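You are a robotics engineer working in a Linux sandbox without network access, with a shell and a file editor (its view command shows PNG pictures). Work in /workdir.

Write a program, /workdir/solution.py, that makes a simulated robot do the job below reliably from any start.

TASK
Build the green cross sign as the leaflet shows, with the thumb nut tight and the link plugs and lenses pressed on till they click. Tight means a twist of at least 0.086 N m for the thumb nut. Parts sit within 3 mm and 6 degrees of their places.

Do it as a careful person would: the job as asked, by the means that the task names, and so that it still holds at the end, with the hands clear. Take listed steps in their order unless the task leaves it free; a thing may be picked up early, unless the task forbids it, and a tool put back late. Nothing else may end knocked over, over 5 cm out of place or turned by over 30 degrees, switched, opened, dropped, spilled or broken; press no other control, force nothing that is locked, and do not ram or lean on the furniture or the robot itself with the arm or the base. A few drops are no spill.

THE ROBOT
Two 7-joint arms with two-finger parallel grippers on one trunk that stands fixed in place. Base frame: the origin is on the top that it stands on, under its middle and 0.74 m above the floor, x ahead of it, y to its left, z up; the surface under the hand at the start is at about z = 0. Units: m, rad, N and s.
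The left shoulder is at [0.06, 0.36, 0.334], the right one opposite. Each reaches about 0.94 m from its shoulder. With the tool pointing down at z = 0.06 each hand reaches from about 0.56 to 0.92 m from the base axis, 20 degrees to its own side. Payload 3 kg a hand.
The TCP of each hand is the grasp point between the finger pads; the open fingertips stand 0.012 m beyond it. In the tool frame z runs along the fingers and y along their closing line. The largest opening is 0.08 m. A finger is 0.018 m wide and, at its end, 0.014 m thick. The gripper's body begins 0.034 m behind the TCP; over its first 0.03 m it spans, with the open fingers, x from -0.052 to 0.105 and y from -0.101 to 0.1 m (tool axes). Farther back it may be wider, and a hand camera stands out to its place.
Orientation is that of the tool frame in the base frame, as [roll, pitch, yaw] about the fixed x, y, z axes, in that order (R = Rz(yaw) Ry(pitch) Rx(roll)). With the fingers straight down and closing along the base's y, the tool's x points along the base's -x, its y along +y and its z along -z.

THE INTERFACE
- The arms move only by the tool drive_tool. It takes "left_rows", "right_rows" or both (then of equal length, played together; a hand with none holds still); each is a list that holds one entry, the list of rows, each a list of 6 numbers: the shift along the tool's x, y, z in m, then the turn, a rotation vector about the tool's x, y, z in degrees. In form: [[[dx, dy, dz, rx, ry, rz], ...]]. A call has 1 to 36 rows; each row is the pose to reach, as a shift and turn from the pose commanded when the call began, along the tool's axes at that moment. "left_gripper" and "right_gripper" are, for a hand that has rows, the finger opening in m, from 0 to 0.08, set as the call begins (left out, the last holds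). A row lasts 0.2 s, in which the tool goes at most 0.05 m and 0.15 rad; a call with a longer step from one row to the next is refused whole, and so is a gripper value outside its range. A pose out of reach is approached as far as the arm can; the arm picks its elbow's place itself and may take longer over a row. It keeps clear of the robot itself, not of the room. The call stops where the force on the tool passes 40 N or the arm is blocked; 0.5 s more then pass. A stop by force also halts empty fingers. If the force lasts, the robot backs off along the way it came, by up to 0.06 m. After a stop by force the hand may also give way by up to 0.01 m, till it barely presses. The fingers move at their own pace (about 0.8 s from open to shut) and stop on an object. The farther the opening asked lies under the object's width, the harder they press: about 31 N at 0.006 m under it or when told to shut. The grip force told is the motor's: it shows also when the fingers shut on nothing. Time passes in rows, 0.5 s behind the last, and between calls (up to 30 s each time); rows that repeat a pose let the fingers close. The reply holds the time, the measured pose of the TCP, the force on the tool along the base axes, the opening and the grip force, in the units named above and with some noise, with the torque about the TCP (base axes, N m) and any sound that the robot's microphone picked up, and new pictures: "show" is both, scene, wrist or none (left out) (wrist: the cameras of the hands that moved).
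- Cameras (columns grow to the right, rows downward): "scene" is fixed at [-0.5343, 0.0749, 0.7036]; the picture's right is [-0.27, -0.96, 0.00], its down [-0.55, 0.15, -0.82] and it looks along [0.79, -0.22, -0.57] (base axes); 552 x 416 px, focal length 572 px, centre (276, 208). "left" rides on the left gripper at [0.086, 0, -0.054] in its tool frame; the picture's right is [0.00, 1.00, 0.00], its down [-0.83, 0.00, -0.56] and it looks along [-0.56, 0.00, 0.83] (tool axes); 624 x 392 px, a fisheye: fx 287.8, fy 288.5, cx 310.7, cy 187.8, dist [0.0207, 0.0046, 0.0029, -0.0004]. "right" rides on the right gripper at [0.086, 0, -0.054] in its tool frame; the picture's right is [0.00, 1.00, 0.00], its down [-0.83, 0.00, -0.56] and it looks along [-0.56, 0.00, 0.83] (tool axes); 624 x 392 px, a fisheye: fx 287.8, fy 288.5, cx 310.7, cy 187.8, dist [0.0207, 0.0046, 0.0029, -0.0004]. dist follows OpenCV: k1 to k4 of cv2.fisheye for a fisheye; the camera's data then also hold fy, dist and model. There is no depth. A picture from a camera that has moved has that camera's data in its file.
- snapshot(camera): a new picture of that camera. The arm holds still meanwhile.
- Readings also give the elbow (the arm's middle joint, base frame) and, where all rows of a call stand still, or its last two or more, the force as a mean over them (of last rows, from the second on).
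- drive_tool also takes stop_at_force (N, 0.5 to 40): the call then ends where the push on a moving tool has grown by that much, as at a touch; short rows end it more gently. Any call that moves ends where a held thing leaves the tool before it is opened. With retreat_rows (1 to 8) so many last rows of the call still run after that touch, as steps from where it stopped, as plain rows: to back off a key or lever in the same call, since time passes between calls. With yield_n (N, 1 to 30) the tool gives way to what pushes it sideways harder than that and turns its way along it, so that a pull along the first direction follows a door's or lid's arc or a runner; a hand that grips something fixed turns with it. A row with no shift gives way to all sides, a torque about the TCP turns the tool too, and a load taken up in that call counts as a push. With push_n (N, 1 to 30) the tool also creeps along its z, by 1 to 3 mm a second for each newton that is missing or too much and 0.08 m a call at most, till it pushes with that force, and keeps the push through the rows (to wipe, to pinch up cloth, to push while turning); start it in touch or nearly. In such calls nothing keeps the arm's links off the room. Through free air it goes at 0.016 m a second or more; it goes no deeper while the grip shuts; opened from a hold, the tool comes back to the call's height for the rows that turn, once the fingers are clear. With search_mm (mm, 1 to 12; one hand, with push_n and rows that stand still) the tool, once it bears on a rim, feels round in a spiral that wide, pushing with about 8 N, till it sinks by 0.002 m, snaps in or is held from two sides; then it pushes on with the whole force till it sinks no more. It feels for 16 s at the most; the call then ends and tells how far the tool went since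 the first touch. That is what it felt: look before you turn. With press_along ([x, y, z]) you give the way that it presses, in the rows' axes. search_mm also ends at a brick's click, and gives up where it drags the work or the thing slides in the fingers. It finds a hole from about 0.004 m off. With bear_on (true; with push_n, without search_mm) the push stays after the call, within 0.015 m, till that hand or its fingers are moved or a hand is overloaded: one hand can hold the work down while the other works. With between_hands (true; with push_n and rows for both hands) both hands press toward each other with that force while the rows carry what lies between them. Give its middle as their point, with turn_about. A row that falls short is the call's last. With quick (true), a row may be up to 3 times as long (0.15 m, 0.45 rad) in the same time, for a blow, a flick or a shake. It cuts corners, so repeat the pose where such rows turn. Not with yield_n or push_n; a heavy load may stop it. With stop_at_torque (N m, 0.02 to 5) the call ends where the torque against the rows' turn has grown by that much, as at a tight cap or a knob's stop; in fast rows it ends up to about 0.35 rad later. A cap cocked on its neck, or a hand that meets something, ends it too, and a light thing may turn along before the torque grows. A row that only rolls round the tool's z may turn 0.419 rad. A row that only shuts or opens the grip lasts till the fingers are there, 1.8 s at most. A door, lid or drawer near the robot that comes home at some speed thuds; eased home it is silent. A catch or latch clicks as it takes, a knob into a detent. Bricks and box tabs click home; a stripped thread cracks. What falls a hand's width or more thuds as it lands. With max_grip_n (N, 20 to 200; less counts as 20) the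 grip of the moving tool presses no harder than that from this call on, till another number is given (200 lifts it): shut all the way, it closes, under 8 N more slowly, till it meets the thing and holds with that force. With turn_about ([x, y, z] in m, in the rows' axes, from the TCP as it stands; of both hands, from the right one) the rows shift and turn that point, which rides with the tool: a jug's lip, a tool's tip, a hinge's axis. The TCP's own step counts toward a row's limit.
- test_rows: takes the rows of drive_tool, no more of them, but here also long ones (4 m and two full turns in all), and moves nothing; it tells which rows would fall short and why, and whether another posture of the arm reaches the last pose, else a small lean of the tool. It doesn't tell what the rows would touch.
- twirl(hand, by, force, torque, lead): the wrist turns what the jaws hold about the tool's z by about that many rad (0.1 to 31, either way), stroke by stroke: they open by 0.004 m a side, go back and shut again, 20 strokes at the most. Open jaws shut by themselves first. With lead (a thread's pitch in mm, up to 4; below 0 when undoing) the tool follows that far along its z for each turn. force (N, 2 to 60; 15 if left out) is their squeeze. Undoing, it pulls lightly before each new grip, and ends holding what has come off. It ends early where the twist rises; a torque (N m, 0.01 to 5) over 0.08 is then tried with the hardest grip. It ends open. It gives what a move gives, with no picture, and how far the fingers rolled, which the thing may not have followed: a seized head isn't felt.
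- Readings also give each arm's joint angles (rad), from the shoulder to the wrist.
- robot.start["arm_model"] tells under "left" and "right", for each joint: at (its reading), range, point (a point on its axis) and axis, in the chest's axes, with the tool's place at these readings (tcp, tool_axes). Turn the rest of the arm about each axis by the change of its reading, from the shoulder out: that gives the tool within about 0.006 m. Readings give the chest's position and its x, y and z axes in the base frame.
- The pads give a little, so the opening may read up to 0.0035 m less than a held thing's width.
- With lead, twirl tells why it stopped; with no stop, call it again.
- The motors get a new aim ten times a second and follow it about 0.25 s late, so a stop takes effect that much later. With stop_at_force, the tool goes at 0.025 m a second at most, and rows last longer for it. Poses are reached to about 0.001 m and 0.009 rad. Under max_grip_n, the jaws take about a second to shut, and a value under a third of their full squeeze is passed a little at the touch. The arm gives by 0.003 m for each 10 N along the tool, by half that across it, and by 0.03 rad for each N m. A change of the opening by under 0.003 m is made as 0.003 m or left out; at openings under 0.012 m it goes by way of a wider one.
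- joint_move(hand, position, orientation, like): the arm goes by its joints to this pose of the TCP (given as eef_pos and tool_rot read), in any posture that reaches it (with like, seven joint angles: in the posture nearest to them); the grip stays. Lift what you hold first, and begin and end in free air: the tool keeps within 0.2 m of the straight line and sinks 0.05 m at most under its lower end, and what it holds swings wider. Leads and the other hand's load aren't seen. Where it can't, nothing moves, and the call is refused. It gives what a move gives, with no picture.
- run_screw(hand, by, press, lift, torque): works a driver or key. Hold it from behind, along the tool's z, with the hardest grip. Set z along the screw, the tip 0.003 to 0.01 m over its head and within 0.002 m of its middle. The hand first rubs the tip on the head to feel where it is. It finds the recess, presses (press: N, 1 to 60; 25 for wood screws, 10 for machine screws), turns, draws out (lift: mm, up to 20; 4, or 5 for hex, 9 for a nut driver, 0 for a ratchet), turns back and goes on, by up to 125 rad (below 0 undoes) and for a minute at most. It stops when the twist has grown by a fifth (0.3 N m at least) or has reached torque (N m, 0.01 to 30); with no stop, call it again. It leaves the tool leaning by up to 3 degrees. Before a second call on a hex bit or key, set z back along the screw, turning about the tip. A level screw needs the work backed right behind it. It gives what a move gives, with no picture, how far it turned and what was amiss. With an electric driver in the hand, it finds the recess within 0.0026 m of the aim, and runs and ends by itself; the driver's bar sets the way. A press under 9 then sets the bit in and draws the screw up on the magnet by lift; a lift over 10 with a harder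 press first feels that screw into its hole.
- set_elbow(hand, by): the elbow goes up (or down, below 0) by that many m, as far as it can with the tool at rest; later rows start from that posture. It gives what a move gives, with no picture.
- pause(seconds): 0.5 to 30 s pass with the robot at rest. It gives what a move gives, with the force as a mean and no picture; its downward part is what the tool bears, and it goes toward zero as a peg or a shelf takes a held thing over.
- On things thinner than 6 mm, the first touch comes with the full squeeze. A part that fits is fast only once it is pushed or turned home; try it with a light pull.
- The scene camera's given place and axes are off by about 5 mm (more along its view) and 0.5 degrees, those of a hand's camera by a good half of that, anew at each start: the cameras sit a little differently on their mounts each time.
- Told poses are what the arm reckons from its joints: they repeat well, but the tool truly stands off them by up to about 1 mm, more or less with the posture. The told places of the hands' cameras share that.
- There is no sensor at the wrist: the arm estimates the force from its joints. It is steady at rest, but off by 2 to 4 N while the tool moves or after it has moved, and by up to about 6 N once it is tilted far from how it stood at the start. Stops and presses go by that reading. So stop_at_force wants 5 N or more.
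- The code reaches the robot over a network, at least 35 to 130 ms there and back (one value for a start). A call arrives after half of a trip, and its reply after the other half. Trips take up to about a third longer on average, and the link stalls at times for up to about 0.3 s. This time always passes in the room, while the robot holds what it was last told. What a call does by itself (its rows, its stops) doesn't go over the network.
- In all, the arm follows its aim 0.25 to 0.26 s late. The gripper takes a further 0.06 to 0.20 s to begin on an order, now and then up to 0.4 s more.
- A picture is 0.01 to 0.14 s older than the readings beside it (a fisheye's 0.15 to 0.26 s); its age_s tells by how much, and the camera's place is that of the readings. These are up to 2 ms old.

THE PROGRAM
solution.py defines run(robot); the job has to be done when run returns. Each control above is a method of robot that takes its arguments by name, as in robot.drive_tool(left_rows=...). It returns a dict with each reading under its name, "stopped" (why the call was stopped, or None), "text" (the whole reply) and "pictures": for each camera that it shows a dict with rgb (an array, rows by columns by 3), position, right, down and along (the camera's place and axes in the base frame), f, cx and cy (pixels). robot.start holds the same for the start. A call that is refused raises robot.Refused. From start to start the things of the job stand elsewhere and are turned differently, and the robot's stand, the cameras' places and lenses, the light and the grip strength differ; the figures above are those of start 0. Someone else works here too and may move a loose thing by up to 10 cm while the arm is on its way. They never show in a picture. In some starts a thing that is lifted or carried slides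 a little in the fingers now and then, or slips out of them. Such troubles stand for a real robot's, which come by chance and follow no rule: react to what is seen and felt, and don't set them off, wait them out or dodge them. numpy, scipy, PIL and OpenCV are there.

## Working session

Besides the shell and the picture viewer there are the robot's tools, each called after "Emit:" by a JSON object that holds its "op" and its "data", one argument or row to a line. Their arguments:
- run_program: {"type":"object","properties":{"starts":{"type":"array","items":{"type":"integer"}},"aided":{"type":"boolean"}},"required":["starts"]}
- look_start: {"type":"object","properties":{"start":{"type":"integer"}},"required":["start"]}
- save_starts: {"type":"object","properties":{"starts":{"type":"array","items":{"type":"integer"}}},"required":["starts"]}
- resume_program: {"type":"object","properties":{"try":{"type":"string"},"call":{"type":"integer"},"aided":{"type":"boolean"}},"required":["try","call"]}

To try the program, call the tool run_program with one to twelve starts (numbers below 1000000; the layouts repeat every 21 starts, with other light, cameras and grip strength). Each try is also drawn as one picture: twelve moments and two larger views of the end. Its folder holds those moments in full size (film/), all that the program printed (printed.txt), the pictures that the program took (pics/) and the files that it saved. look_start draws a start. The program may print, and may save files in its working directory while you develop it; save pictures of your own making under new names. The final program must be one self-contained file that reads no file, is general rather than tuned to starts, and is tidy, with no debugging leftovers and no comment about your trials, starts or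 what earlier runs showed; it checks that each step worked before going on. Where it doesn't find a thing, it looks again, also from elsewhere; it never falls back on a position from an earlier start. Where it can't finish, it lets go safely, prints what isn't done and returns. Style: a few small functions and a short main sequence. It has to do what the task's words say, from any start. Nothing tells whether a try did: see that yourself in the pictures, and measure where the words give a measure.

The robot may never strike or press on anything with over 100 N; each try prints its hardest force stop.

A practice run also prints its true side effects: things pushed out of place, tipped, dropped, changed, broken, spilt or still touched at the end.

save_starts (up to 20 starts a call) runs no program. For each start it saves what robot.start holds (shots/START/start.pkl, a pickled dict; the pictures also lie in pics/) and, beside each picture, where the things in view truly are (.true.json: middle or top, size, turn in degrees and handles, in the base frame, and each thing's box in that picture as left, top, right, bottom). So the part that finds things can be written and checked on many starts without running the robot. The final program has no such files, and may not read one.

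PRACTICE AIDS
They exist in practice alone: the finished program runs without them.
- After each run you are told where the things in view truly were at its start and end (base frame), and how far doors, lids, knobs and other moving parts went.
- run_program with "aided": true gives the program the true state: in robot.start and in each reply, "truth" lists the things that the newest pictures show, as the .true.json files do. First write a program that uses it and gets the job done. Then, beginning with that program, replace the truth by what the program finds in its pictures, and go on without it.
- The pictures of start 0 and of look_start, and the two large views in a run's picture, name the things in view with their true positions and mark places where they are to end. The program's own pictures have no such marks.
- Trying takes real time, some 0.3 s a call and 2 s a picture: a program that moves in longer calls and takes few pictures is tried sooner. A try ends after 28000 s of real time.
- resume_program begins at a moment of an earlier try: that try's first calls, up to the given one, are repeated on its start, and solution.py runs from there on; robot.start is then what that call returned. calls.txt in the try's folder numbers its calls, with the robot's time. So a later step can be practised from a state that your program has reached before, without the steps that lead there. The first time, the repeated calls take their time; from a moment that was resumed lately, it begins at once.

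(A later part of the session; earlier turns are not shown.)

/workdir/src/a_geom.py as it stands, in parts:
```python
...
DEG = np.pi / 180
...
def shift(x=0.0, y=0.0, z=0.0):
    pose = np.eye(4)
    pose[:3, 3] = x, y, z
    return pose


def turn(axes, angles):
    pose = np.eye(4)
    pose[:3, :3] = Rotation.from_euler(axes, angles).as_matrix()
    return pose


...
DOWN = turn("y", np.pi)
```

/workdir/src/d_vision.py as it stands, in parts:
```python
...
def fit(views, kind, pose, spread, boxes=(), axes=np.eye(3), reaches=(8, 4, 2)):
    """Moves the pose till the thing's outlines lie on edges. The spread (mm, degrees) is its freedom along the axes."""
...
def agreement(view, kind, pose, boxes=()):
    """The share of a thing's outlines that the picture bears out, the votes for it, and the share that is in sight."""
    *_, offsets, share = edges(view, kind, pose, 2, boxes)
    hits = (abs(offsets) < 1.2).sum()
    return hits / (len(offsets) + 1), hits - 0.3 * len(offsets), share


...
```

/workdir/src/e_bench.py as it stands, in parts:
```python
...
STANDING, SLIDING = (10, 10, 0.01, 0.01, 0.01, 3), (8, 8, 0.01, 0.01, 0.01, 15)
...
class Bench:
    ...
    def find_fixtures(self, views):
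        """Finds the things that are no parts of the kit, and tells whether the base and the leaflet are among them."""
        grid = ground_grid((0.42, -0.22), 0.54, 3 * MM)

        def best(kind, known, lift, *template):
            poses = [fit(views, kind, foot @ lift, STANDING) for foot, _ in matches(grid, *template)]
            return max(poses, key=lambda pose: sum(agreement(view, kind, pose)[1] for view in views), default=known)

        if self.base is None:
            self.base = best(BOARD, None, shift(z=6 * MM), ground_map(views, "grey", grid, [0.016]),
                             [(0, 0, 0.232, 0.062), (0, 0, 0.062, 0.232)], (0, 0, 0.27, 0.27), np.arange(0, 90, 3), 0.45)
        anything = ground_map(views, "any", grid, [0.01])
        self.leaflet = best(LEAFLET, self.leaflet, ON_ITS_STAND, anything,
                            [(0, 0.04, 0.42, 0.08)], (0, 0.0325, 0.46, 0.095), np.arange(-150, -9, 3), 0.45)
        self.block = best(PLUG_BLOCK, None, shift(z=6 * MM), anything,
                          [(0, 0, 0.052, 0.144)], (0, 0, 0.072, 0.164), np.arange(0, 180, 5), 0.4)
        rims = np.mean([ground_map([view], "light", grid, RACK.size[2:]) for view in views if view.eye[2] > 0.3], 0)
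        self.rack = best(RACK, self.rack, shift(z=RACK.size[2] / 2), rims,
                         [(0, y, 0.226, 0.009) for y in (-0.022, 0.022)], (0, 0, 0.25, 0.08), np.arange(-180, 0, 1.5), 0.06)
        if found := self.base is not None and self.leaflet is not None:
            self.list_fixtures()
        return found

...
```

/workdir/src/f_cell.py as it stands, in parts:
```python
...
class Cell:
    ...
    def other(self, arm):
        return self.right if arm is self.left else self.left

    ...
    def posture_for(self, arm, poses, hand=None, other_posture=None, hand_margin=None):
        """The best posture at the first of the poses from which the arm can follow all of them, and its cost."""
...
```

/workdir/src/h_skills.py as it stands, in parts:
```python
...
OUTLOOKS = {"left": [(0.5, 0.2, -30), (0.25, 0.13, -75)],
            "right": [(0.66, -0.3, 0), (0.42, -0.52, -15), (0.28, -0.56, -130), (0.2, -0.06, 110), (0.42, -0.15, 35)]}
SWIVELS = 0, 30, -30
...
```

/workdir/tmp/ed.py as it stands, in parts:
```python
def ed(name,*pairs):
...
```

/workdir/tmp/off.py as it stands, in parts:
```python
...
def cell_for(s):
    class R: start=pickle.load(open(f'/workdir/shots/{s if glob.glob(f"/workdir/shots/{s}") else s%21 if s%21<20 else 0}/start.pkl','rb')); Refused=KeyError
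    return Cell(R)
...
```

```bash
cd /workdir && cat src/h_skills.py src/dev.py
```

```text
# ---------------------------------------------------------------- looking about

OUTLOOKS = {"left": [(0.5, 0.2, -30), (0.25, 0.13, -75)],
            "right": [(0.66, -0.3, 0), (0.42, -0.52, -15), (0.28, -0.56, -130), (0.2, -0.06, 110), (0.42, -0.15, 35)]}
SWIVELS = 0, 30, -30


def look(cell, arm):
    arm.drive([arm.aim])
    return View(arm, cell.robot.snapshot(camera=arm.side)["pictures"][arm.side], cell.hiding_balls(arm))


def look_from(cell, arm, poses):
    """The views from those of the poses that the hand gets to."""
    cell.park(cell.other(arm))
    for pose in poses:
        with suppress(Setback):
            cell.travel(arm, pose)
            yield look(cell, arm)


def overview(cell, height, swivel):
    for arm in cell.arms:
        yield from look_from(cell, arm, [shift(x, y, height) @ turn("yz", [15 * DEG, (heading + swivel) * DEG]) @ DOWN
                                         for x, y, heading in OUTLOOKS[arm.side]])


def circle(cell, place):
    """Views of a place from up to four sides."""
    views = {}
    for height, arm in itertools.product((0.17, 0.3), sorted(cell.arms, key=cell.parked)):
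        for eighth in 0, 2, 4, 6, 1, 3, 5, 7:
            pose = shift(*place[:2], height) @ turn("z", eighth * np.pi / 4) @ shift(-0.25 * height) @ DOWN
            untaken = all((eighth + side) % 8 not in views for side in (-1, 0, 1))
            if untaken and cell.posture_for(arm, [pose], None, cell.rests[cell.other(arm)], 0.025)[0] is not None:
                views.update(zip([eighth], look_from(cell, arm, [pose])))
        if len(views) > 2:
            break
    return list(views.values())


def survey(cell):
    """Finds the base and what stands round it, how the cameras sit on the hands, and the loose parts."""
    bench, views = cell.bench, []
    for arm in cell.arms:
        arm.move(shift(z=max(0, 0.36 - arm.pose[2, 3])) @ arm.pose)
    for swivel in SWIVELS:
        views += overview(cell, 0.33, swivel)
        if views and bench.find_fixtures(views):
            break
    else:
        raise Setback("the base and the leaflet are not both in sight")
    above = shift(*bench.base[:2, 3], 0.15)
    for arm, headings in (cell.right, (120, -50)), (cell.left, (-150, 20)):
        views += look_from(cell, arm, [above @ turn("z", heading * DEG) @ shift(0.025) @ DOWN for heading in headings])
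    bench.base = calibrate(cell.arms, views, bench.base)
    bench.find_fixtures(views)
    for view in views:
        bench.notice(view)


def track_down(cell, kind, views, centre, half):
    """Looks closely at the traces that the views show of a part which may lie any way up, till it is found."""
    bench, found, close_by = cell.bench, [], half < 0.3
    for place in bench.traces(views, kind, centre, half) + [centre] if views else []:
        if close_views := views if close_by and norm((place - centre)[:2]) < 0.06 else circle(cell, place):
            found.append(bench.identify(close_views, kind, place))
            if found[-1].match > 0.62:
                break
    if found and (part := max(found, key=lambda part: part.match)).match > 0.42:
        note("found", kind.name, part.place, part.pose[2, :3], part.match, part.lead, part.tumbled)
        bench.admit([part])


def search(cell, kind, attempt):
    """Looks from more and more places till as many parts of this kind are known as are still wanted."""
    busy, views = [arm for arm in cell.arms if not cell.parked(arm)], []
    sights = itertools.chain(*[look_from(cell, arm, [shift(z=0.25 - arm.aim[2, 3]) @ arm.aim]) for arm in busy],
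                             overview(cell, (0.25, 0.33)[attempt % 2], SWIVELS[attempt % 3]))
    while len(cell.bench.loose(kind)) < cell.bench.wanted(kind):
        if not (view := next(sights, None)):
            return track_down(cell, kind, views, cell.bench.base[:3, 3], 0.42)
        cell.bench.notice(view)
        views.append(view)


# ---------------------------------------------------------------- handling

def retreat(way):
    arm = way.arm
    if arm.part is None and arm.width < way.opening - 2 * MM:
        arm.set_fingers(way.opening)
    for raised in way.path[1:-1]:
        arm.move(shift(z=max(0, raised[2, 3] - arm.aim[2, 3])) @ arm.aim, 0.015)
    arm.move(way.path[0], 0.015)


@contextmanager
def visit(cell, way):
    """Brings the hand to the start of its way, and back there once the work is done or has failed."""
    arm = way.arm
    try:
        if arm.part is None:
            arm.set_fingers(way.opening)
        cell.travel(arm, start := way.path[0], way.posture)
        try:
            yield
        finally:
            if not near(arm.aim, start, 5 * MM, 3 * DEG):
                retreat(way)
    except (Setback, cell.robot.Refused):
        cell.failures.append((arm, way.path[-1]))
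        raise


def lower(arm, pose, stride, force=7):
    """Goes gently toward the pose, and tells how far the hand stays short of it."""
    poses = line(arm.aim, pose, stride)
    for first in range(0, len(poses), 36):
        if arm.drive(poses[first:first + 36], stop_at_force=force)["stopped"]:
            break
    return norm(arm.pose[:3, 3] - pose[:3, 3])


def descend(cell, way, part, place, grip):
    """Aims the way anew, at the part at this place in this grip, and goes down it; tells how far the hand stays short."""
    aimed = Planner(cell, part, way.lenience + MM).reach(way.arm, place @ inv(grip), way.opening, place)
    if not aimed:
        raise Setback(f"there is less room round the {part.kind.name} than it seemed")
    way.path = aimed.path
    if lower(way.arm, way.path[1], 5 * MM) > 3 * MM:
        raise Setback(f"something is in the way of the {way.arm.side} hand")
    return lower(way.arm, way.path[2], 2 * MM if way.arm.part else 4 * MM)


def find_again(cell, arm, part):
    """The part as a new picture shows it."""
    bench, kind, expected, part.seen_from = cell.bench, part.kind, part.pose, AFAR
    bench.notice(look(cell, arm))
    for seen in bench.loose(kind):
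        if seen.doubtful and norm(seen.place - expected[:3, 3]) < 0.04:
            bench.parts.remove(seen)
        elif seen.lies_at(expected):
            seen.pose = seen.turned_like(expected)
            note("seen", part.kind.name, step_between(expected, seen.pose), seen.match, seen.lead)
            return seen
    if len(bench.loose(kind)) < bench.wanted(kind):
        raise Mishap(f"the {kind.name} is not where it was", kind, expected[:3, 3])
    raise Setback(f"the {kind.name} does not lie as it seemed to")


def shut_on(arm, part):
    grip, width = pinched(part.kind, inv(arm.pose) @ part.pose)
    arm.set_fingers(0)
    if not part.kind.size[abs(grip[1, :3]).argmax()] - 5 * MM < arm.width < width + 3 * MM:
        raise Mishap(f"the fingers did not shut on the {part.kind.name}", part.kind, part.place)
    arm.part, arm.grip = part, grip


def square_on(kind, grip):
    return kind is NUT or abs(grip[1, :3]).max() > 0.995


def squeezings(kind, grip):
    """The grip as it was, and as it is if the pads have since squared the part halfway or fully."""
    yield grip
    if not square_on(kind, grip) or abs(grip[1, 3]) > MM:
        squaring = step_between(inv(squared(grip, (0, 1, 0))), inv(grip)) * [0, 0, 0, 1, 1, 1]
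        halfway, fully = to_pose(squaring / 2) @ grip, to_pose(squaring) @ grip
        yield from (halfway, shift(y=-fully[1, 3]) @ fully)


def seen_grips(view, part, tool, grip):
    """Grips into which the part may have slid from this one, each with the votes that the picture gives it."""
    kind, square = part.kind, square_on(part.kind, grip)
    spread = (0.6, 0.3, 0.8, 0.1, 2, 0.1) if square else (2, 1, 2, 4, 4, 6)
    for aside, pitch, sag in itertools.product((0, -6, 6), (0, -12, 12), (0, 4, 8, -4)):
        start = shift((aside - sag * tool[2, 0]) * MM, 0, -sag * tool[2, 2] * MM) @ turn("y", pitch * DEG) @ grip
        for end, lead in [(turn("z", np.pi), min(part.lead, 15) + 5)] * (kind is LONG_LENS) + [(np.eye(4), 0)]:
            pose = fit([view], kind, tool @ start @ end, spread, axes=tool[:3, :3], reaches=(16, 8, 4, 2))
            (match, votes, _), before = agreement(view, kind, pose), tool @ grip @ end
            surprise = norm(np.r_[(pose - before)[:3, 3] / [MM, MM, 3 * MM], step_between(before, pose)[3:] / (2 * DEG)])
            seen = inv(tool) @ pose
            seen[1, 3] = (grip if square else pinched(kind, seen)[0])[1, 3]
            yield votes - lead - surprise * (1 + 0.025 * abs(votes)), seen
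        if match > 0.5 and near(seen, grip, 1.5 * MM, 3 * DEG):
            break


def check_grip(cell, arm):
    view, before = look(cell, arm), arm.grip
    verdicts = [seen for grip in squeezings(arm.part.kind, arm.grip) for seen in seen_grips(view, arm.part, arm.pose, grip)]
    arm.grip = max(verdicts, key=lambda verdict: verdict[0])[1]
    note("grip", arm.part.kind.name, step_between(np.eye(4), arm.grip @ inv(before)), (agreement(view, arm.part.kind, arm.pose @ arm.grip)[0], 0))


def let_go(cell, arm, opening):
    arm.part.pose, arm.part.seen_from = arm.pose @ arm.grip, AFAR
    cell.bench.parts.append(arm.part)
    arm.part = None
    arm.set_fingers(opening)


def pick_up(cell, way, part):
    arm, grip = way.arm, inv(way.path[-1]) @ part.pose
    cell.park(cell.other(arm))
    with visit(cell, way):
        part = find_again(cell, arm, part)
        short = descend(cell, way, part, part.pose, grip)
        cell.bench.parts.remove(part)
        if short > 2 * MM:
            raise Mishap(f"the fingers met something on their way to the {part.kind.name}", part.kind, part.place)
        shut_on(arm, part)
        look(cell, arm)
    check_grip(cell, arm)


def put_down(cell, way):
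    arm, part, place = way.arm, way.arm.part, way.path[-1] @ way.arm.grip
    cell.park(cell.other(arm))
    with visit(cell, way):
        check_grip(cell, arm)
        short = descend(cell, way, part, place, arm.grip)
        note("laid", short, flips_left(part.kind, place))
        let_go(cell, arm, way.opening)
        part.pose, part.tumbled = cell.bench.settled(part.kind, place), flips_left(part.kind, place) > 0
    del cell.failures[:1]
    if part.misfits:
        cell.bench.parts.remove(part)
        raise Mishap(f"the {part.kind.name} did not sit in the hand as it seemed to", part.kind, part.place)


def drag(cell, way, pull):
    arm = way.arm
    cell.park(cell.other(arm))
    with visit(cell, way):
        if lower(arm, shift(z=-8 * MM) @ way.path[-1], 2 * MM, 6) < 0.015:
            arm.drive(line(arm.aim, pull @ arm.aim, 3 * MM), push_n=6)


def hand_over(cell, passing):
    giver, taker = passing.giver.arm, passing.taker.arm
    part, grip = giver.part, inv(passing.taker.path[-1]) @ passing.giver.path[-1] @ giver.grip
    cell.park(taker)
    with visit(cell, passing.giver):
        giver.move(passing.giver.path[-1])
        with visit(cell, passing.taker):
            check_grip(cell, giver)
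            part.pose = fit([look(cell, taker)], part.kind, giver.pose @ giver.grip, (0.4,) * 6)
            note("passed", step_between(giver.pose @ giver.grip, part.pose))
            taker.move(part.pose @ inv(grip) @ shift(z=-0.025), 0.015)
            if lower(taker, part.pose @ inv(grip), 4 * MM) > 2 * MM:
                raise Setback("the hands met each other")
            shut_on(taker, part)
            giver.part = None
            giver.set_fingers(giver.width + 0.01)
            giver.move(passing.giver.path[0], 0.015)


def twirl(arm, turns, force):
    """Turns the nut along its thread; tells by how many turns, and whether the twist stopped it."""
    reply = arm.read(arm.robot.twirl(hand=arm.side, by=2 * np.pi * turns, force=force, torque=NUT_TWIST,
                                     lead=float(np.sign(turns) * NUT_PITCH / MM)))
    arm.aim = arm.pose
    return abs(reply["fingers rolled"]) / (2 * np.pi), "twist" in str(reply["stopped"])


def tighten(arm, nut, seat):
    """Turns the nut down the stud and tells whether it is tight in its seat. One that binds early is undone again."""
    travel = nut.place[2] - seat[2, 3]
    for _ in range(6):
        pose = squared(arm.aim, (0, 0, 1))
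        pose[:3, 3] = *nut.place[:2], seat[2, 3] + max(travel, 0) + 8 * MM
        arm.move(pose)
        turns, stopped = twirl(arm, 4, 15)
        travel -= turns * NUT_PITCH
        note("turned", turns, travel)
        if stopped and travel < 3 * MM:
            return True
        if stopped:
            twirl(arm, -4.9, 40)
            break
    return False


def press(arm, force):
    lower(arm, shift(z=-0.028) @ arm.aim, 0.8 * MM, force)


def press_from_above(arm, kind, seat):
    """Presses on the part with the shut fingertips, here and there along it, till it clicks."""
    above = shift(*seat[:3, 3] - arm.aim[:3, 3] + [0, 0, kind.size[2] / 2 + 0.022]) @ arm.aim
    arm.move(shift(z=above[2, 3] - arm.aim[2, 3]) @ arm.aim, 0.01)
    arm.set_fingers(0)
    for outward in 0.28, 0, 0.4, -0.25, 0.15, 0.35, -0.1:
        arm.move(start := shift(*seat[:3, 0] * outward * kind.size[0]) @ above, 0.01)
        press(arm, 32)
        arm.move(start, 0.01)
        note("pressed", outward, arm.clicked)
        if arm.clicked:
            break


def sits_right(cell, view, part, seat):
    """Whether the picture shows the part in its seat, and the right way round."""
    kind, boxes = part.kind, cell.bench.boxes(part)
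    poses = [fit([view], kind, seat @ way, (1, 1, 0.3, 0.3, 0.3, 2), boxes, reaches=(4, 2)) for way in ways_to_lie(kind)]
    match, votes, _ = np.transpose([agreement(view, kind, pose, boxes) for pose in poses])
    note("seated", step_between(seat, Part(kind, poses[votes.argmax()]).turned_like(seat)), (match[votes.argmax()], np.ptp(sorted(votes)[-2:])))
    return match[votes.argmax()] > 0.35 and near(Part(kind, poses[votes.argmax()]).turned_like(seat), seat, 3 * MM, 5 * DEG)


def insert(cell, way):
    arm, part, kind, place = way.arm, way.arm.part, way.arm.part.kind, way.path[-1] @ way.arm.grip
    seat = min(cell.bench.free_seats(part), key=lambda seat: norm((seat - place)[:3, 3]))

    def height():
        return (arm.pose @ arm.grip)[2, 3] - seat[2, 3]

    cell.park(cell.other(arm))
    part.misfits += 1
    with visit(cell, way):
        check_grip(cell, arm)
        arm.clicked = False
        short = descend(cell, way, part, place, arm.grip)
        note("short", short)
        if short > 2.5 * MM:
            arm.drive([arm.aim] * 3, push_n=12, search_mm=1 + 2 * part.misfits)
            note("searched", step_between(way.path[-1], arm.pose))
        if height() > {NUT: 8, PLUG: 6}.get(kind, 4) * MM and not arm.clicked:
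            raise Setback(f"the {kind.name} did not go into its seat")
        if kind in CLICKING:
            press(arm, 30)
        note("home", step_between(place, arm.pose @ arm.grip))
        let_go(cell, arm, way.opening)
        if kind in CLICKING and not arm.clicked:
            press_from_above(arm, kind, seat)
        fast = tighten(arm, part, seat) if kind is NUT else arm.clicked
    look(cell, arm) if kind not in (DRIVER, MODULE) else note
    if not (sits_right(cell, look(cell, arm), part, seat) if kind in (DRIVER, MODULE) else fast):
        cell.bench.parts.remove(part)
        raise Mishap(f"the {kind.name} does not sit right", kind, seat[:3, 3])
    part.pose, part.fitted = seat, True


# ---------------------------------------------------------------- the job

def fetch(cell, kind, attempt):
    """Picks up a part of this kind, first one that lies on the sign; failing that, makes room round one."""
    search(cell, kind, attempt)
    bench, lenience = cell.bench, min(attempt / 2, 2) * MM
    if not (parts := sorted(bench.loose(kind), key=lambda part: -part.credit)[:bench.wanted(kind)]):
        raise Setback(f"no {kind.name} is in sight")
    parts.sort(key=lambda part: norm(part.place - bench.base[:3, 3]) - part.match)
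    on_board = [part for part in parts if bench.floor(part.place[None])[0]]
    neighbours = [other for other in bench.parts if not other.fitted and other.kind is not kind and attempt % 3 == 2
                  and any(gap_to_box(np.r_[part.place, kind.size[0] / 2][None], other.boxes[0]) < 0.02 * min(attempt, 4) for part in parts)]
    for choice, step in [*itertools.product((on_board, parts), (Planner.taking, Planner.freeing)), (neighbours, Planner.freeing)]:
        if way := cheapest((step(Planner(cell, part, lenience), part.pose) for part in choice), 3):
            return pick_up(cell, way, way.part)
    stuck = parts[attempt % len(parts)]
    if pull := attempt > 2 and next(Planner(cell, stuck, lenience).dragging(stuck.pose), None):
        drag(cell, *pull)
    bench.parts = [replace(part, seen_from=AFAR) for part in bench.parts if part is not stuck]
    del cell.failures[:2]
    raise Mishap(f"no {kind.name} can be grasped where it lies", kind, stuck.place)


def lay_aside(cell, arm):
    for lenience, flips in sorted(itertools.product(range(4), range(3)), key=lambda pair: pair[0] + 1.5 * pair[1]):
        if way := Planner(cell, arm.part, lenience * MM).laying(arm, arm.grip, flips):
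            return put_down(cell, way)
    kind, start = arm.part.kind, arm.aim
    lower(arm, shift(z=-start[2, 3]) @ start, 2 * MM)
    arm.part = None
    arm.set_fingers(arm.width + 0.01)
    arm.move(start)
    raise Mishap(f"there is no good place for the {kind.name}", kind, start[:3, 3])


def carry_on(cell, arm, kind):
    """Takes the held part to its seat, or else to the other hand, or else to where it can be taken anew."""
    due = arm.part.kind is kind and arm.part.misfits < 2
    if way := due and Planner(cell, arm.part, MM).finishing(arm, arm.grip):
        (hand_over if isinstance(way, Pass) else insert)(cell, way)
    else:
        lay_aside(cell, arm)


def fit_one(cell, kind):
    wanted, attempts, setbacks, mishap = cell.bench.wanted(kind), itertools.count(), [], None
    for _ in range(60):
        try:
            if lost := mishap:
                mishap = None
                track_down(cell, lost.kind, circle(cell, lost.place), lost.place, 0.25)
            elif holding := [arm for arm in cell.arms if arm.part]:
                carry_on(cell, holding[0], kind)
            else:
                fetch(cell, kind, next(attempts))
        except (Setback, cell.robot.Refused) as setback:
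            note("SETBACK", setback)
            setbacks.append(setback)
            mishap = setback if isinstance(setback, Mishap) else None
        if cell.bench.wanted(kind) < wanted:
            return
        if len(setbacks) > 15:
            raise Setback(setbacks[-1])
    raise Setback(f"the {kind.name} could not be brought to its seat")


def withdraw(cell):
    """Puts down what the hands still hold and takes them clear."""
    for arm in sorted(cell.arms, key=lambda arm: not arm.part) * 2:
        with suppress(Setback, cell.robot.Refused):
            if arm.part:
                lay_aside(cell, arm)
            cell.park(arm)


def run(robot):
    cell = Cell(robot)
    try:
        survey(cell)
        for kind, count in KIT.items():
            for _ in range(count):
                fit_one(cell, kind)
    except Setback as setback:
        missing = ", ".join(f"{kind.name} ({count})" for kind in KIT if (count := cell.bench.wanted(kind)))
        print(f"Stopped because {setback}. Not fitted: {missing}.")
    withdraw(cell)


import pickle, time, io, traceback
CELLS = []
_init = Cell.__init__
def _new(self, robot): _init(self, robot); CELLS.append(self)
Cell.__init__ = _new
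def MINE():
    c = CELLS[-1]; b = c.bench; P = lambda p: p and {**vars(p), 'kind': p.kind.name}
    return dict(arms={a.side: (a.mount, P(a.part), a.grip) for a in c.arms}, base=b.base, leaflet=b.leaflet, block=b.block, rack=b.rack, parts=[P(p) for p in b.parts])
LOG = open('log.txt', 'w')
def log(*a):
    print(*[np.round(x, 4).tolist() if isinstance(x, (np.ndarray, float)) else x for x in a], file=LOG, flush=True)
class Spy:
    def __init__(s, robot): s.r = robot; s.n = 0; s.t = time.process_time(); s.start = robot.start; s.Refused = robot.Refused; s.last = dict(robot.start)
    def __getattr__(s, name):
        def f(**kw):
            s.n += 1; cpu = round(time.process_time() - s.t, 1)
            side = kw.get('hand') or kw.get('camera') or ('left' if 'left_rows' in kw else 'right')
            short = {k: (np.round(v[0][-1], 4).tolist() + [len(v[0])] if k.endswith('rows') else np.round(v, 3).tolist() if not isinstance(v, str) else v) for k, v in kw.items()}
            try: r = getattr(s.r, name)(**kw)
            except s.Refused as e:
                log('#', s.n, name, short, 'REFUSED', e); raise
            s.last.update(r); s.t = time.process_time()
            extra = ' | '.join(l for l in r['text'].split('\n') if not l.startswith(('left_', 'right_', 'chest', 'clock', 'taken', 'left joints', 'right joints')))
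            if 'clock' in r and side != 'scene': log('#', s.n, r['clock'], name, short, '->', r[side + '_eef_pos'], 'F', r[side + '_ft_force'], 'M', r[side + '_moment'], 'w', r[side + '_width'], r[side + '_grasp_force'], 'q', r[side + '_joint angles'], r['stopped'], extra, f'cpu{cpu}' * (cpu > 0))
            else: log('#', s.n, name, short, extra)
            for c, p in r.get('pictures', {}).items():
                with open(f'pics{s.n // 150:02d}.pkl', 'ab') as out: pickle.dump(dict(n=s.n, cam=c, tag=[f.name for f in traceback.extract_stack()[-7:-2]], pic={**p, 'rgb': cv2.imencode('.png', p['rgb'])[1]}, truth=r.get('truth'), mine=MINE(), state={k: v for k, v in s.last.items() if k not in ('pictures', 'text', 'truth')}), out)
            return r
        return f
def note(*a):
    def f(x):
        if isinstance(x, np.ndarray) and x.shape == (6,): return np.round(x / [MM, MM, MM, DEG, DEG, DEG], 1).tolist()
        if isinstance(x, tuple): return [round(float(v), 2) for v in x]
        return x
    log('>>', *[f(x) for x in a])
_run = run
def run(robot):
    try: _run(Spy(robot))
    except Exception:
        log(traceback.format_exc()); raise
```

```bash
cd /workdir && cat tmp/sv.py tmp/off.py tmp/ed.py; ls; ls runs 2>/dev/null | tail -5; cat tmp/lg.py tmp/sm.py tmp/show.py
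```

```text
from off import *
import off
def one(run):
    D=[d for d in load(f'runs/{run}/pics00.pkl') if 'survey' in d['tag']]
    for d in D: d['pic']['rgb']=cv2.imdecode(d['pic']['rgb'],1)
    c=cell_for(int(run.split('start')[1])); V=[view_of(c,d) for d in D if 'overview' in d['tag']]
    grid = ground_grid((0.42, -0.22), 0.54, 3 * MM); s=f'{run[9:]} {len(V)}+{len(D)-len(V)}'
    anything = ground_map(V, "any", grid, [0.01])
    rims = np.mean([ground_map([view], "light", grid, RACK.size[2:]) for view in V if view.eye[2] > 0.3], 0)
    for kind,lift,*t in ((BOARD,shift(z=6 * MM), ground_map(V, "grey", grid, [0.016]),[(0, 0, 0.232, 0.062), (0, 0, 0.062, 0.232)], (0, 0, 0.27, 0.27), np.arange(0, 90, 3), 0.3),
        (LEAFLET, ON_ITS_STAND, anything,[(0, 0.04, 0.42, 0.08)], (0, 0.0325, 0.46, 0.095), np.arange(-150, -9, 3), 0.4),
        (PLUG_BLOCK, shift(z=6 * MM), anything,[(0, 0, 0.052, 0.144)], (0, 0, 0.072, 0.164), np.arange(0, 180, 5), 0.35),
        (RACK,shift(z=RACK.size[2] / 2), rims,[(0, y, 0.226, 0.009) for y in (-0.022, 0.022)], (0, 0, 0.25, 0.08), np.arange(-180, 0, 1.5), 0.06)):
        R=[]
        for foot,score in matches(grid,*t):
            p=fit(V,kind,foot@lift,STANDING)
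            R.append((score,sum(agreement(v,kind,p)[1] for v in V),sum(agreement(v,kind,fit([v],kind,p,STANDING))[1] for v in V)))
        R=np.array(R+[(0,-999,-999)]*2); i=R[:,2].argmax(); o=np.delete(R,i,0).max(0)
        s+=f' | {R[i,0]*100:.0f}/{o[0]*100:.0f} {R[i,1]:.0f}/{o[1]:.0f} {R[i,2]:.0f}/{o[2]:.0f}'
    return s.replace('/-999','')
if __name__=='__main__':
    from multiprocessing import Pool
    for r in Pool(2).imap(one,[r.split('/')[1] for a in sys.argv[1:] for r in sorted(glob.glob(f'runs/{a}' if '_' in a else f'runs/{a}_*'))]): print(r)
import sys,pickle,time,types,glob
sys.path.insert(0,'/workdir/tmp')
from cam import load,mont
for f in sorted(glob.glob('/workdir/src/[a-z]_*.py')): exec(compile(open(f).read(),f,'exec'))
def cell_for(s):
    class R: start=pickle.load(open(f'/workdir/shots/{s if glob.glob(f"/workdir/shots/{s}") else s%21 if s%21<20 else 0}/start.pkl','rb')); Refused=KeyError
    return Cell(R)
def view_of(cell,d):
    for a in cell.arms: a.read(d['state'])
    a=cell.left if d['cam']=='left' else cell.right
    v=View(a,d['pic'],cell.hiding_balls(a)); v.raw=d['pic']['rgb']; v.d=d; return v
def draw(view,things,k=2,im=None):
    im=cv2.resize(np.ascontiguousarray(view.raw[...,::-1]),None,fx=k,fy=k,interpolation=cv2.INTER_CUBIC) if im is None else im
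    for kind,pose in things:
        P,n,o,_=edges(view,kind,pose,2)
        if len(P):
            for p,e in zip(view.project(P),o): cv2.circle(im,tuple(np.round(((p+.5)*k-.5)*16).astype(int).tolist()),14,(255,255,0) if abs(e)<1.2 else (255,0,255),-1,cv2.LINE_AA,4)
    return im
def yaw(p): return round(float(np.degrees(np.arctan2(p[1,0],p[0,0]))),1)
def mm(v): return np.round(np.asarray(v)*1000,1).tolist()

KINDS={k.name:k for k in KIT}
def pics(run):
    out=[d for f in sorted(glob.glob(f'/workdir/runs/{run}/pics*.pkl')) for d in load(f)]
    for d in out:
        if d['pic']['rgb'].ndim<3: d['pic']['rgb']=cv2.imdecode(d['pic']['rgb'],1)
    return out
def restore(cell,d):
    m=d['mine']; b=cell.bench; P=lambda p:p and Part(**{**{k:v for k,v in p.items() if k in Part.__dataclass_fields__},'kind':KINDS[p['kind']]})
    for a in cell.arms: a.mount,p,a.grip=m['arms'][a.side]; a.part=P(p)
    b.rack=m.get('rack'); b.base,b.leaflet,b.block,b.parts=m['base'],m['leaflet'],m['block'],[P(p) for p in m['parts']]
    if b.base is not None: b.list_fixtures()
    v=view_of(cell,d)
    for a in cell.arms: a.aim=a.pose
    return v
def bgr(d): return np.ascontiguousarray(d['pic']['rgb'][...,::-1])
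def st(x): return np.round(x/[MM,MM,MM,DEG,DEG,DEG],1).tolist()
def true_part(t):
    k=KINDS[t['name']]; P=shift(*t['centre'])@turn('z',t['yaw']*DEG)
    if k is PLUG: P=P@turn('x',t['tilt']*DEG)@shift(z=.0045)
    p=Part(k,P); p.tilt=t['tilt']; p.foot=t['foot_top_z'][0]; return p
def true_parts(d): return [true_part(t) for t in d['truth'] or [] if t['name'] in KINDS]
def final(D):
    m=D[-1]['mine']
    for d in D:
        e=d['mine']
        for k in 'base','leaflet','block','rack': e[k]=m.get(k)
        e['arms']={s:(m['arms'][s][0],*v[1:]) for s,v in e['arms'].items()}
    return D
def short(k): return {'driver block':'dri','thumb nut':'nut','light module':'mod','link plug':'plug','square lens':'squ','long lens':'lon'}[k.name]
def ed(name,*pairs):
    p='/workdir/src/'+name; s=open(p).read()
    for a,b in zip(pairs[::2],pairs[1::2]):
        if isinstance(a,tuple):
            assert s.count(a[0])==1,(a[0],s.count(a[0])); i=s.index(a[0]); j=s.index(a[1],i+1) if a[1] else len(s); s=s[:i]+b+s[j:]
        else:
            assert s.count(a)==1,(a,s.count(a)); s=s.replace(a,b)
    open(p,'w').write(s)
log.txt
mk.sh
pics
runs
shots
solution.py
src
start0
tmp
036_start77
036_start79
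036_start80
036_start81
036_start82
import sys,re
f,a,b=sys.argv[1],int(sys.argv[2]),int(sys.argv[3]); Q=len(sys.argv)>4
for l in open(f'runs/{f}/log.txt').read().split('\n')[a-1:b]:
    if 'snapshot' in l: print('  snap',l.split()[1]); continue
    if not Q: l=re.sub(r" q \[[^]]*\]",'',l); l=re.sub(r", 'like': \[[^]]*\]",'',l); l=re.sub(r", 'orientation': \[[^]]*\]",'',l)
    l=re.sub(r" M \[[^]]*\]",'',l); l=re.sub(r"\| stopped.*",'',l)
    for x,y in (("'",''),('drive_tool ',''),('_rows',''),('-0.0,','0,'),(' 0.0,',' 0,'),('[0.0,','[0,'),(' None',''),(', ',' '),('position: ',''),('hand: ',''),('; the commanded pose is now the measured one',''),('0 0 0 0 0 0','still')): l=l.replace(x,y)
    print(l[:330])
import sys,re,numpy as np,glob
NM=(('driver block','dri'),('thumb nut','nut'),('light module','mod'),('link plug','plug'),('square lens','squ'),('long lens','lon'),('does not lie as it seemed to','differs'),('the ',''),(' out of fingers',''))
runs=[r.split('/')[1] for a in sys.argv[1:] for r in sorted(glob.glob(f'runs/{a}' if '_' in a else f'runs/{a}_*'))]
for f in runs:
    print('==',f[4:],end=': '); refs=0; kind=''; snaps=0
    for i,l in enumerate(open(f'runs/{f}/log.txt').read().split('\n'),1):
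        if l.startswith('>>'):
            l=l[3:]
            for a,b in NM: l=l.replace(a,b)
            V=[np.array(eval(x)) for x in re.findall(r'\[[-\d., e]*,[-\d., e]*\]',l)]
            s=re.sub(r'-?\b0\.0\b','0',l).replace(', ',' ')
            if l.startswith('seen'): kind=l.split()[1]
            elif l.startswith('SETBACK'): print(f'\n  {i}!!'+l[8:],end=' ')
            elif l.startswith('grip'):
                if np.linalg.norm(V[0][[0,2]])>3.5 or abs(V[0][3:]).max()>4 or V[1][0]<.25: print(f'{i}:{s}',end=' ')
            elif l.startswith('short'):
                if float(l.split()[1])>(.008 if kind=='plug' else .0035) and kind!='nut': print(f'{i}:{kind} short{float(l.split()[1])*1e3:.0f}',end=' ')
            elif l.startswith(('searched','home','passed')):
                if np.linalg.norm(V[0][:2])>2.5 or abs(V[0][3:5]).max()>3 or l.startswith('home') and abs(V[0][2]-6*(kind=='nut'))>2: print(f'{i}:{kind} {s}',end=' ')
            elif l.startswith('seated'):
                if np.linalg.norm(V[0][:3])>2 or abs(V[0][3:]).max()>2.5 or V[1][0]<.4: print(f'{i}:{kind} {s}',end=' ')
            elif l.startswith('laid'): print('L' if float(l.split()[1])<.002 else f'{i}:{s}',end=' ')
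            elif l.startswith(('turned','FORCED')): pass
            elif l.startswith('pressed 0.28 True'): print('P',end=' ')
            elif l.startswith('found'): print(f'{i}:found',np.round(V[0]*1e3).astype(int),V[1].round(1),l.split(']')[-1][:5],end=' ')
            else: print(f'{i}:{s}',end=' ')
        elif 'REFUSED' in l: refs+=1
        elif l.startswith('Traceback'): print('\nCRASH',open(f'runs/{f}/log.txt').read()[-700:])
        else:
            if m:=re.search(r'heard: ([^|]*)',l):
                if m[1].strip()=='snap': snaps+=1
                else: print(f'{i}<{m[1]}>',end=' ')
            if (m:=re.search(r'stopped[^:]*: ([^;|]*)',l)) and not re.search('changed by as much|it sank and|twist at|left the tool',m[1]): print(f'{i}<{m[1][:60]}>',end=' ')
    print(f'| refs {refs} snaps {snaps}')
from off import *
# show.py RUN:n[:zoom] ... -> picture with my model (after next picture) and truth
ims=[]; cache={}
for a in sys.argv[1:]:
    run,n,*z=a.split(':'); n=int(n); z=float(z[0]) if z else 1
    D=cache.setdefault(run,None) or final(pics(run)); cache[run]=D; c=cell_for(int(run.split('start')[1]))
    d=[d for d in D if d['n']<=n][-1]; v=restore(c,d); arm=v.arm
    if not arm.part: c.bench.notice(v)
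    things=[(p.kind,p.pose) for p in c.bench.parts]+([(arm.part.kind,arm.pose@arm.grip)] if arm.part else [])
    im=cv2.getRectSubPix(draw(v,things,z),(420,330),(312*z,(196 if z==1 else 235)*z)); cv2.putText(im,f"{run[9:]}/{d['n']}",(2,14),0,.5,(0,255,255),1); ims.append(im)
    print(a,'tool',mm(arm.pose[:3,3]),'true',[(t['name'][-4:],mm(t['centre']),t['yaw'],t['tilt']) for t in d['truth'] or [] if norm((np.array(t['centre'])-arm.pose[:3,3])[:2])<.05],'mine',[(short(k),mm(p[:3,3]),yaw(p)) for k,p in things if norm((p-arm.pose)[:2,3])<.05])
cv2.imwrite('tmp/a.png',mont(ims,3))
```

```bash
cd /workdir/tmp && cat > e1.py <<'EOF'
from ed import ed
ed('e_bench.py',
'''            return max(poses, key=lambda pose: sum(agreement(view, kind, pose)[1] for view in views), default=known)
''','''            votes = [sum(agreement(view, kind, fit([view], kind, pose, STANDING))[1] for view in views) for pose in poses]
            return poses[np.argmax(votes)] if max(votes, default=0) > 50 else known
''',
'np.arange(0, 90, 3), 0.45)','np.arange(0, 90, 3), 0.35)',
'np.arange(-150, -9, 3), 0.45)','np.arange(-150, -9, 3), 0.4)',
'np.arange(0, 180, 5), 0.4)','np.arange(0, 180, 5), 0.3)',
'np.arange(-180, 0, 1.5), 0.06)','np.arange(-180, 0, 1.5), 0.04)')
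EOF
python3 e1.py; cd /workdir; cat > tmp/x.py <<'EOF'
from off import *
c=cell_for(79)
for h in .33,.25:
  for sw in SWIVELS:
    print(h,sw,[(a.side[0],x,y,c.posture_for(a,[shift(x, y, h) @ turn("yz", [15 * DEG, (hd + sw) * DEG]) @ DOWN],None,c.rests[c.other(a)],0.02)[1].__round__(1)) for a in c.arms for x,y,hd in OUTLOOKS[a.side]+[(0.33,0.1,-60),(0.35,0.12,-75),(0.3,0.12,-50)]*(a.side=='left')])
  c.bench.fixtures=[]
EOF
OMP_NUM_THREADS=1 python3 tmp/x.py; python3 tmp/sm.py 036_start77 036_start75
```

```text
0.33 0 [('l', 0.5, 0.2, np.float64(0.0)), ('l', 0.25, 0.13, inf), ('l', 0.33, 0.1, np.float64(0.0)), ('l', 0.35, 0.12, np.float64(0.1)), ('l', 0.3, 0.12, np.float64(0.0)), ('r', 0.66, -0.3, np.float64(0.0)), ('r', 0.42, -0.52, np.float64(0.0)), ('r', 0.28, -0.56, np.float64(0.3)), ('r', 0.2, -0.06, np.float64(0.1)), ('r', 0.42, -0.15, np.float64(0.0))]
0.33 30 [('l', 0.5, 0.2, np.float64(0.0)), ('l', 0.25, 0.13, inf), ('l', 0.33, 0.1, np.float64(0.0)), ('l', 0.35, 0.12, np.float64(0.0)), ('l', 0.3, 0.12, np.float64(0.1)), ('r', 0.66, -0.3, np.float64(0.1)), ('r', 0.42, -0.52, np.float64(0.1)), ('r', 0.28, -0.56, np.float64(0.3)), ('r', 0.2, -0.06, np.float64(0.1)), ('r', 0.42, -0.15, np.float64(0.1))]
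0.33 -30 [('l', 0.5, 0.2, np.float64(0.1)), ('l', 0.25, 0.13, inf), ('l', 0.33, 0.1, np.float64(0.1)), ('l', 0.35, 0.12, np.float64(0.1)), ('l', 0.3, 0.12, np.float64(0.1)), ('r', 0.66, -0.3, np.float64(0.0)), ('r', 0.42, -0.52, np.float64(0.1)), ('r', 0.28, -0.56, np.float64(0.5)), ('r', 0.2, -0.06, np.float64(0.0)), ('r', 0.42, -0.15, np.float64(0.1))]
0.25 0 [('l', 0.5, 0.2, np.float64(0.0)), ('l', 0.25, 0.13, np.float64(0.7)), ('l', 0.33, 0.1, np.float64(0.0)), ('l', 0.35, 0.12, np.float64(0.1)), ('l', 0.3, 0.12, np.float64(0.0)), ('r', 0.66, -0.3, np.float64(0.1)), ('r', 0.42, -0.52, np.float64(0.0)), ('r', 0.28, -0.56, np.float64(1.2)), ('r', 0.2, -0.06, np.float64(0.1)), ('r', 0.42, -0.15, np.float64(0.0))]
0.25 30 [('l', 0.5, 0.2, np.float64(0.0)), ('l', 0.25, 0.13, np.float64(0.0)), ('l', 0.33, 0.1, np.float64(0.1)), ('l', 0.35, 0.12, np.float64(0.0)), ('l', 0.3, 0.12, np.float64(0.1)), ('r', 0.66, -0.3, np.float64(0.1)), ('r', 0.42, -0.52, np.float64(0.1)), ('r', 0.28, -0.56, np.float64(0.6)), ('r', 0.2, -0.06, np.float64(0.1)), ('r', 0.42, -0.15, np.float64(0.1))]
0.25 -30 [('l', 0.5, 0.2, np.float64(0.1)), ('l', 0.25, 0.13, inf), ('l', 0.33, 0.1, np.float64(0.1)), ('l', 0.35, 0.12, np.float64(0.1)), ('l', 0.3, 0.12, np.float64(0.1)), ('r', 0.66, -0.3, np.float64(0.1)), ('r', 0.42, -0.52, np.float64(0.1)), ('r', 0.28, -0.56, inf), ('r', 0.2, -0.06, np.float64(0.0)), ('r', 0.42, -0.15, np.float64(0.1))]
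== start77: 
  69!!a dri slipped 97:found [203 -44  12] [ 0.4  0.  -0.9]  0.80 
  119!!a dri slipped 134:found [250 -50   6] [ 0. -0.  1.]  0.70 
  188!!a nut slipped 202:found [ 358 -173   46] [ 0. -0.  1.]  0.69 
  215!!a nut slipped 229:found [ 358 -173   46] [ 0. -0.  1.]  0.70 
  243!!a nut slipped 257:found [ 358 -173   46] [ 0. -0.  1.]  0.65 269<the force on the tool passed its limit at 45 N (the readings> 
  270!!left hand did not get to [ 0.36 -0.17  0.08] 
  318!!a mod slipped 360:found [ 407 -123   27] [ 0. -0.  1.]  0.88 417<thud > 
  420!!a mod slipped 433:found [222 202   6] [ 0. -0.  1.]  0.94 L 596<thud > 
  599!!a plug slipped 629:found [507 -94   6] [-0. -1.  0.]  0.75 L 
  739!!plug is not where it was 810:found [ 73 158   6] [ 0. -1.  0.]  0.68 L 
  858!!plug is not where it was 875:found [356 -48  18] [ 0. -1.  0.]  0.81 L P 
  1061!!fingers met something on their way to plug 1078:found [309  -6   6] [ 0. -1.  0.]  0.72 L 
  1176!!squ is not where it was 1208:found [ 444 -376   21] [0. 0. 1.]  0.66 1301<thud > 
  1304!!a lon slipped 1322:found [ 468 -412   27] [-0. -1.  0.]  0.73 1338:grip lon [24.3 0.2 57.6 0.3 -179.7 0.5] [0.63 0] 1343<thud > 
  1346!!a lon slipped 
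  1368!!lon is not where it was L 
  1448!!lon is not where it was 
  1472!!lon is not where it was 
  1496!!lon differs 
  1502!!lon is not where it was 
  1524!!lon is not where it was 
  1549!!lon differs 1564:grip lon [28.4 0.1 0 44.7 0.3 -174.3] [0.39 0] 1569:grip lon [28.3 0 5.2 29.5 0.2 -177.5] [0.36 0] L 1604:lon home [-0.5 -0.1 2.1 0.1 -0.3 -0.2] 1625:grip lon [-5.8 -2.3 1.3 -5.8 3.2 -13.2] [0.94 0] 
  1631!!there is less room round lon than it seemed 
  1638!!a lon slipped 1659:found [ 256 -430   42] [ 1. -0. -0.]  0.84 
  1688!!a lon slipped 1782:found [62 86 20] [ 0.  0. -1.]  0.65 
  1805!!a lon slipped 1806<thud > 1833:found [ 385 -397   27] [ 0. -1. -0.]  0.81 1855:grip lon [18.8 -0.1 65.5 0.5 172.8 0] [0.17 0] 
  1861!!a lon slipped 1876:found [ 184 -113   47] [-1.  -0.3  0. ]  0.66 L | refs 89 snaps 9
== start75: L 
  214!!a mod slipped 227:found [ 146 -133    6] [-0.  0. -1.]  0.94 L 
  387!!a mod slipped 401:found [ 265 -186   18] [-0. -0. -1.]  0.73 
  418!!fingers met something on their way to mod 439:found [ 265 -186   18] [-0.  0. -1.]  0.76 
  449!!fingers met something on their way to mod 463:found [ 265 -186   18] [-0.  0. -1.]  0.77 
  473!!fingers met something on their way to mod 488:found [ 265 -186   18] [-0.  0. -1.]  0.77 
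  505!!fingers met something on their way to mod 526:found [ 265 -186   18] [ 0.  0. -1.]  0.77 
  543!!fingers met something on their way to mod 564:found [ 265 -186   18] [-0.  0. -1.]  0.76 
  574!!fingers met something on their way to mod 589:found [ 265 -186   18] [-0. -0. -1.]  0.76 618<thud > 
  621!!a mod slipped 653:found [376  15  22] [-0.3 -1.   0.1]  0.84 L L 732<thud > 
  735!!a mod slipped 747:found [ 104 -107    6] [0. 0. 1.]  0.90 
  771!!a mod slipped 786:found [ 323 -224   32] [-0.  -0.4  0.9]  0.92 
  807!!a mod slipped 836:found [ 329 -276   18] [ 0.  0. -1.]  0.72 
  868!!a mod slipped 892:found [ 365 -261   25] [-0. -1. -0.]  0.65 
  911!!fingers met something on their way to mod 936:found [ 365 -261   25] [ 0. -1. -0.]  0.56 
  955!!fingers met something on their way to mod 980:found [ 365 -261   25] [-0. -1.  0.]  0.58 
  991!!fingers met something on their way to mod 1007:found [ 365 -261   25] [ 0. -1.  0.]  0.60 
  1023!!fingers met something on their way to mod | refs 4 snaps 0
```

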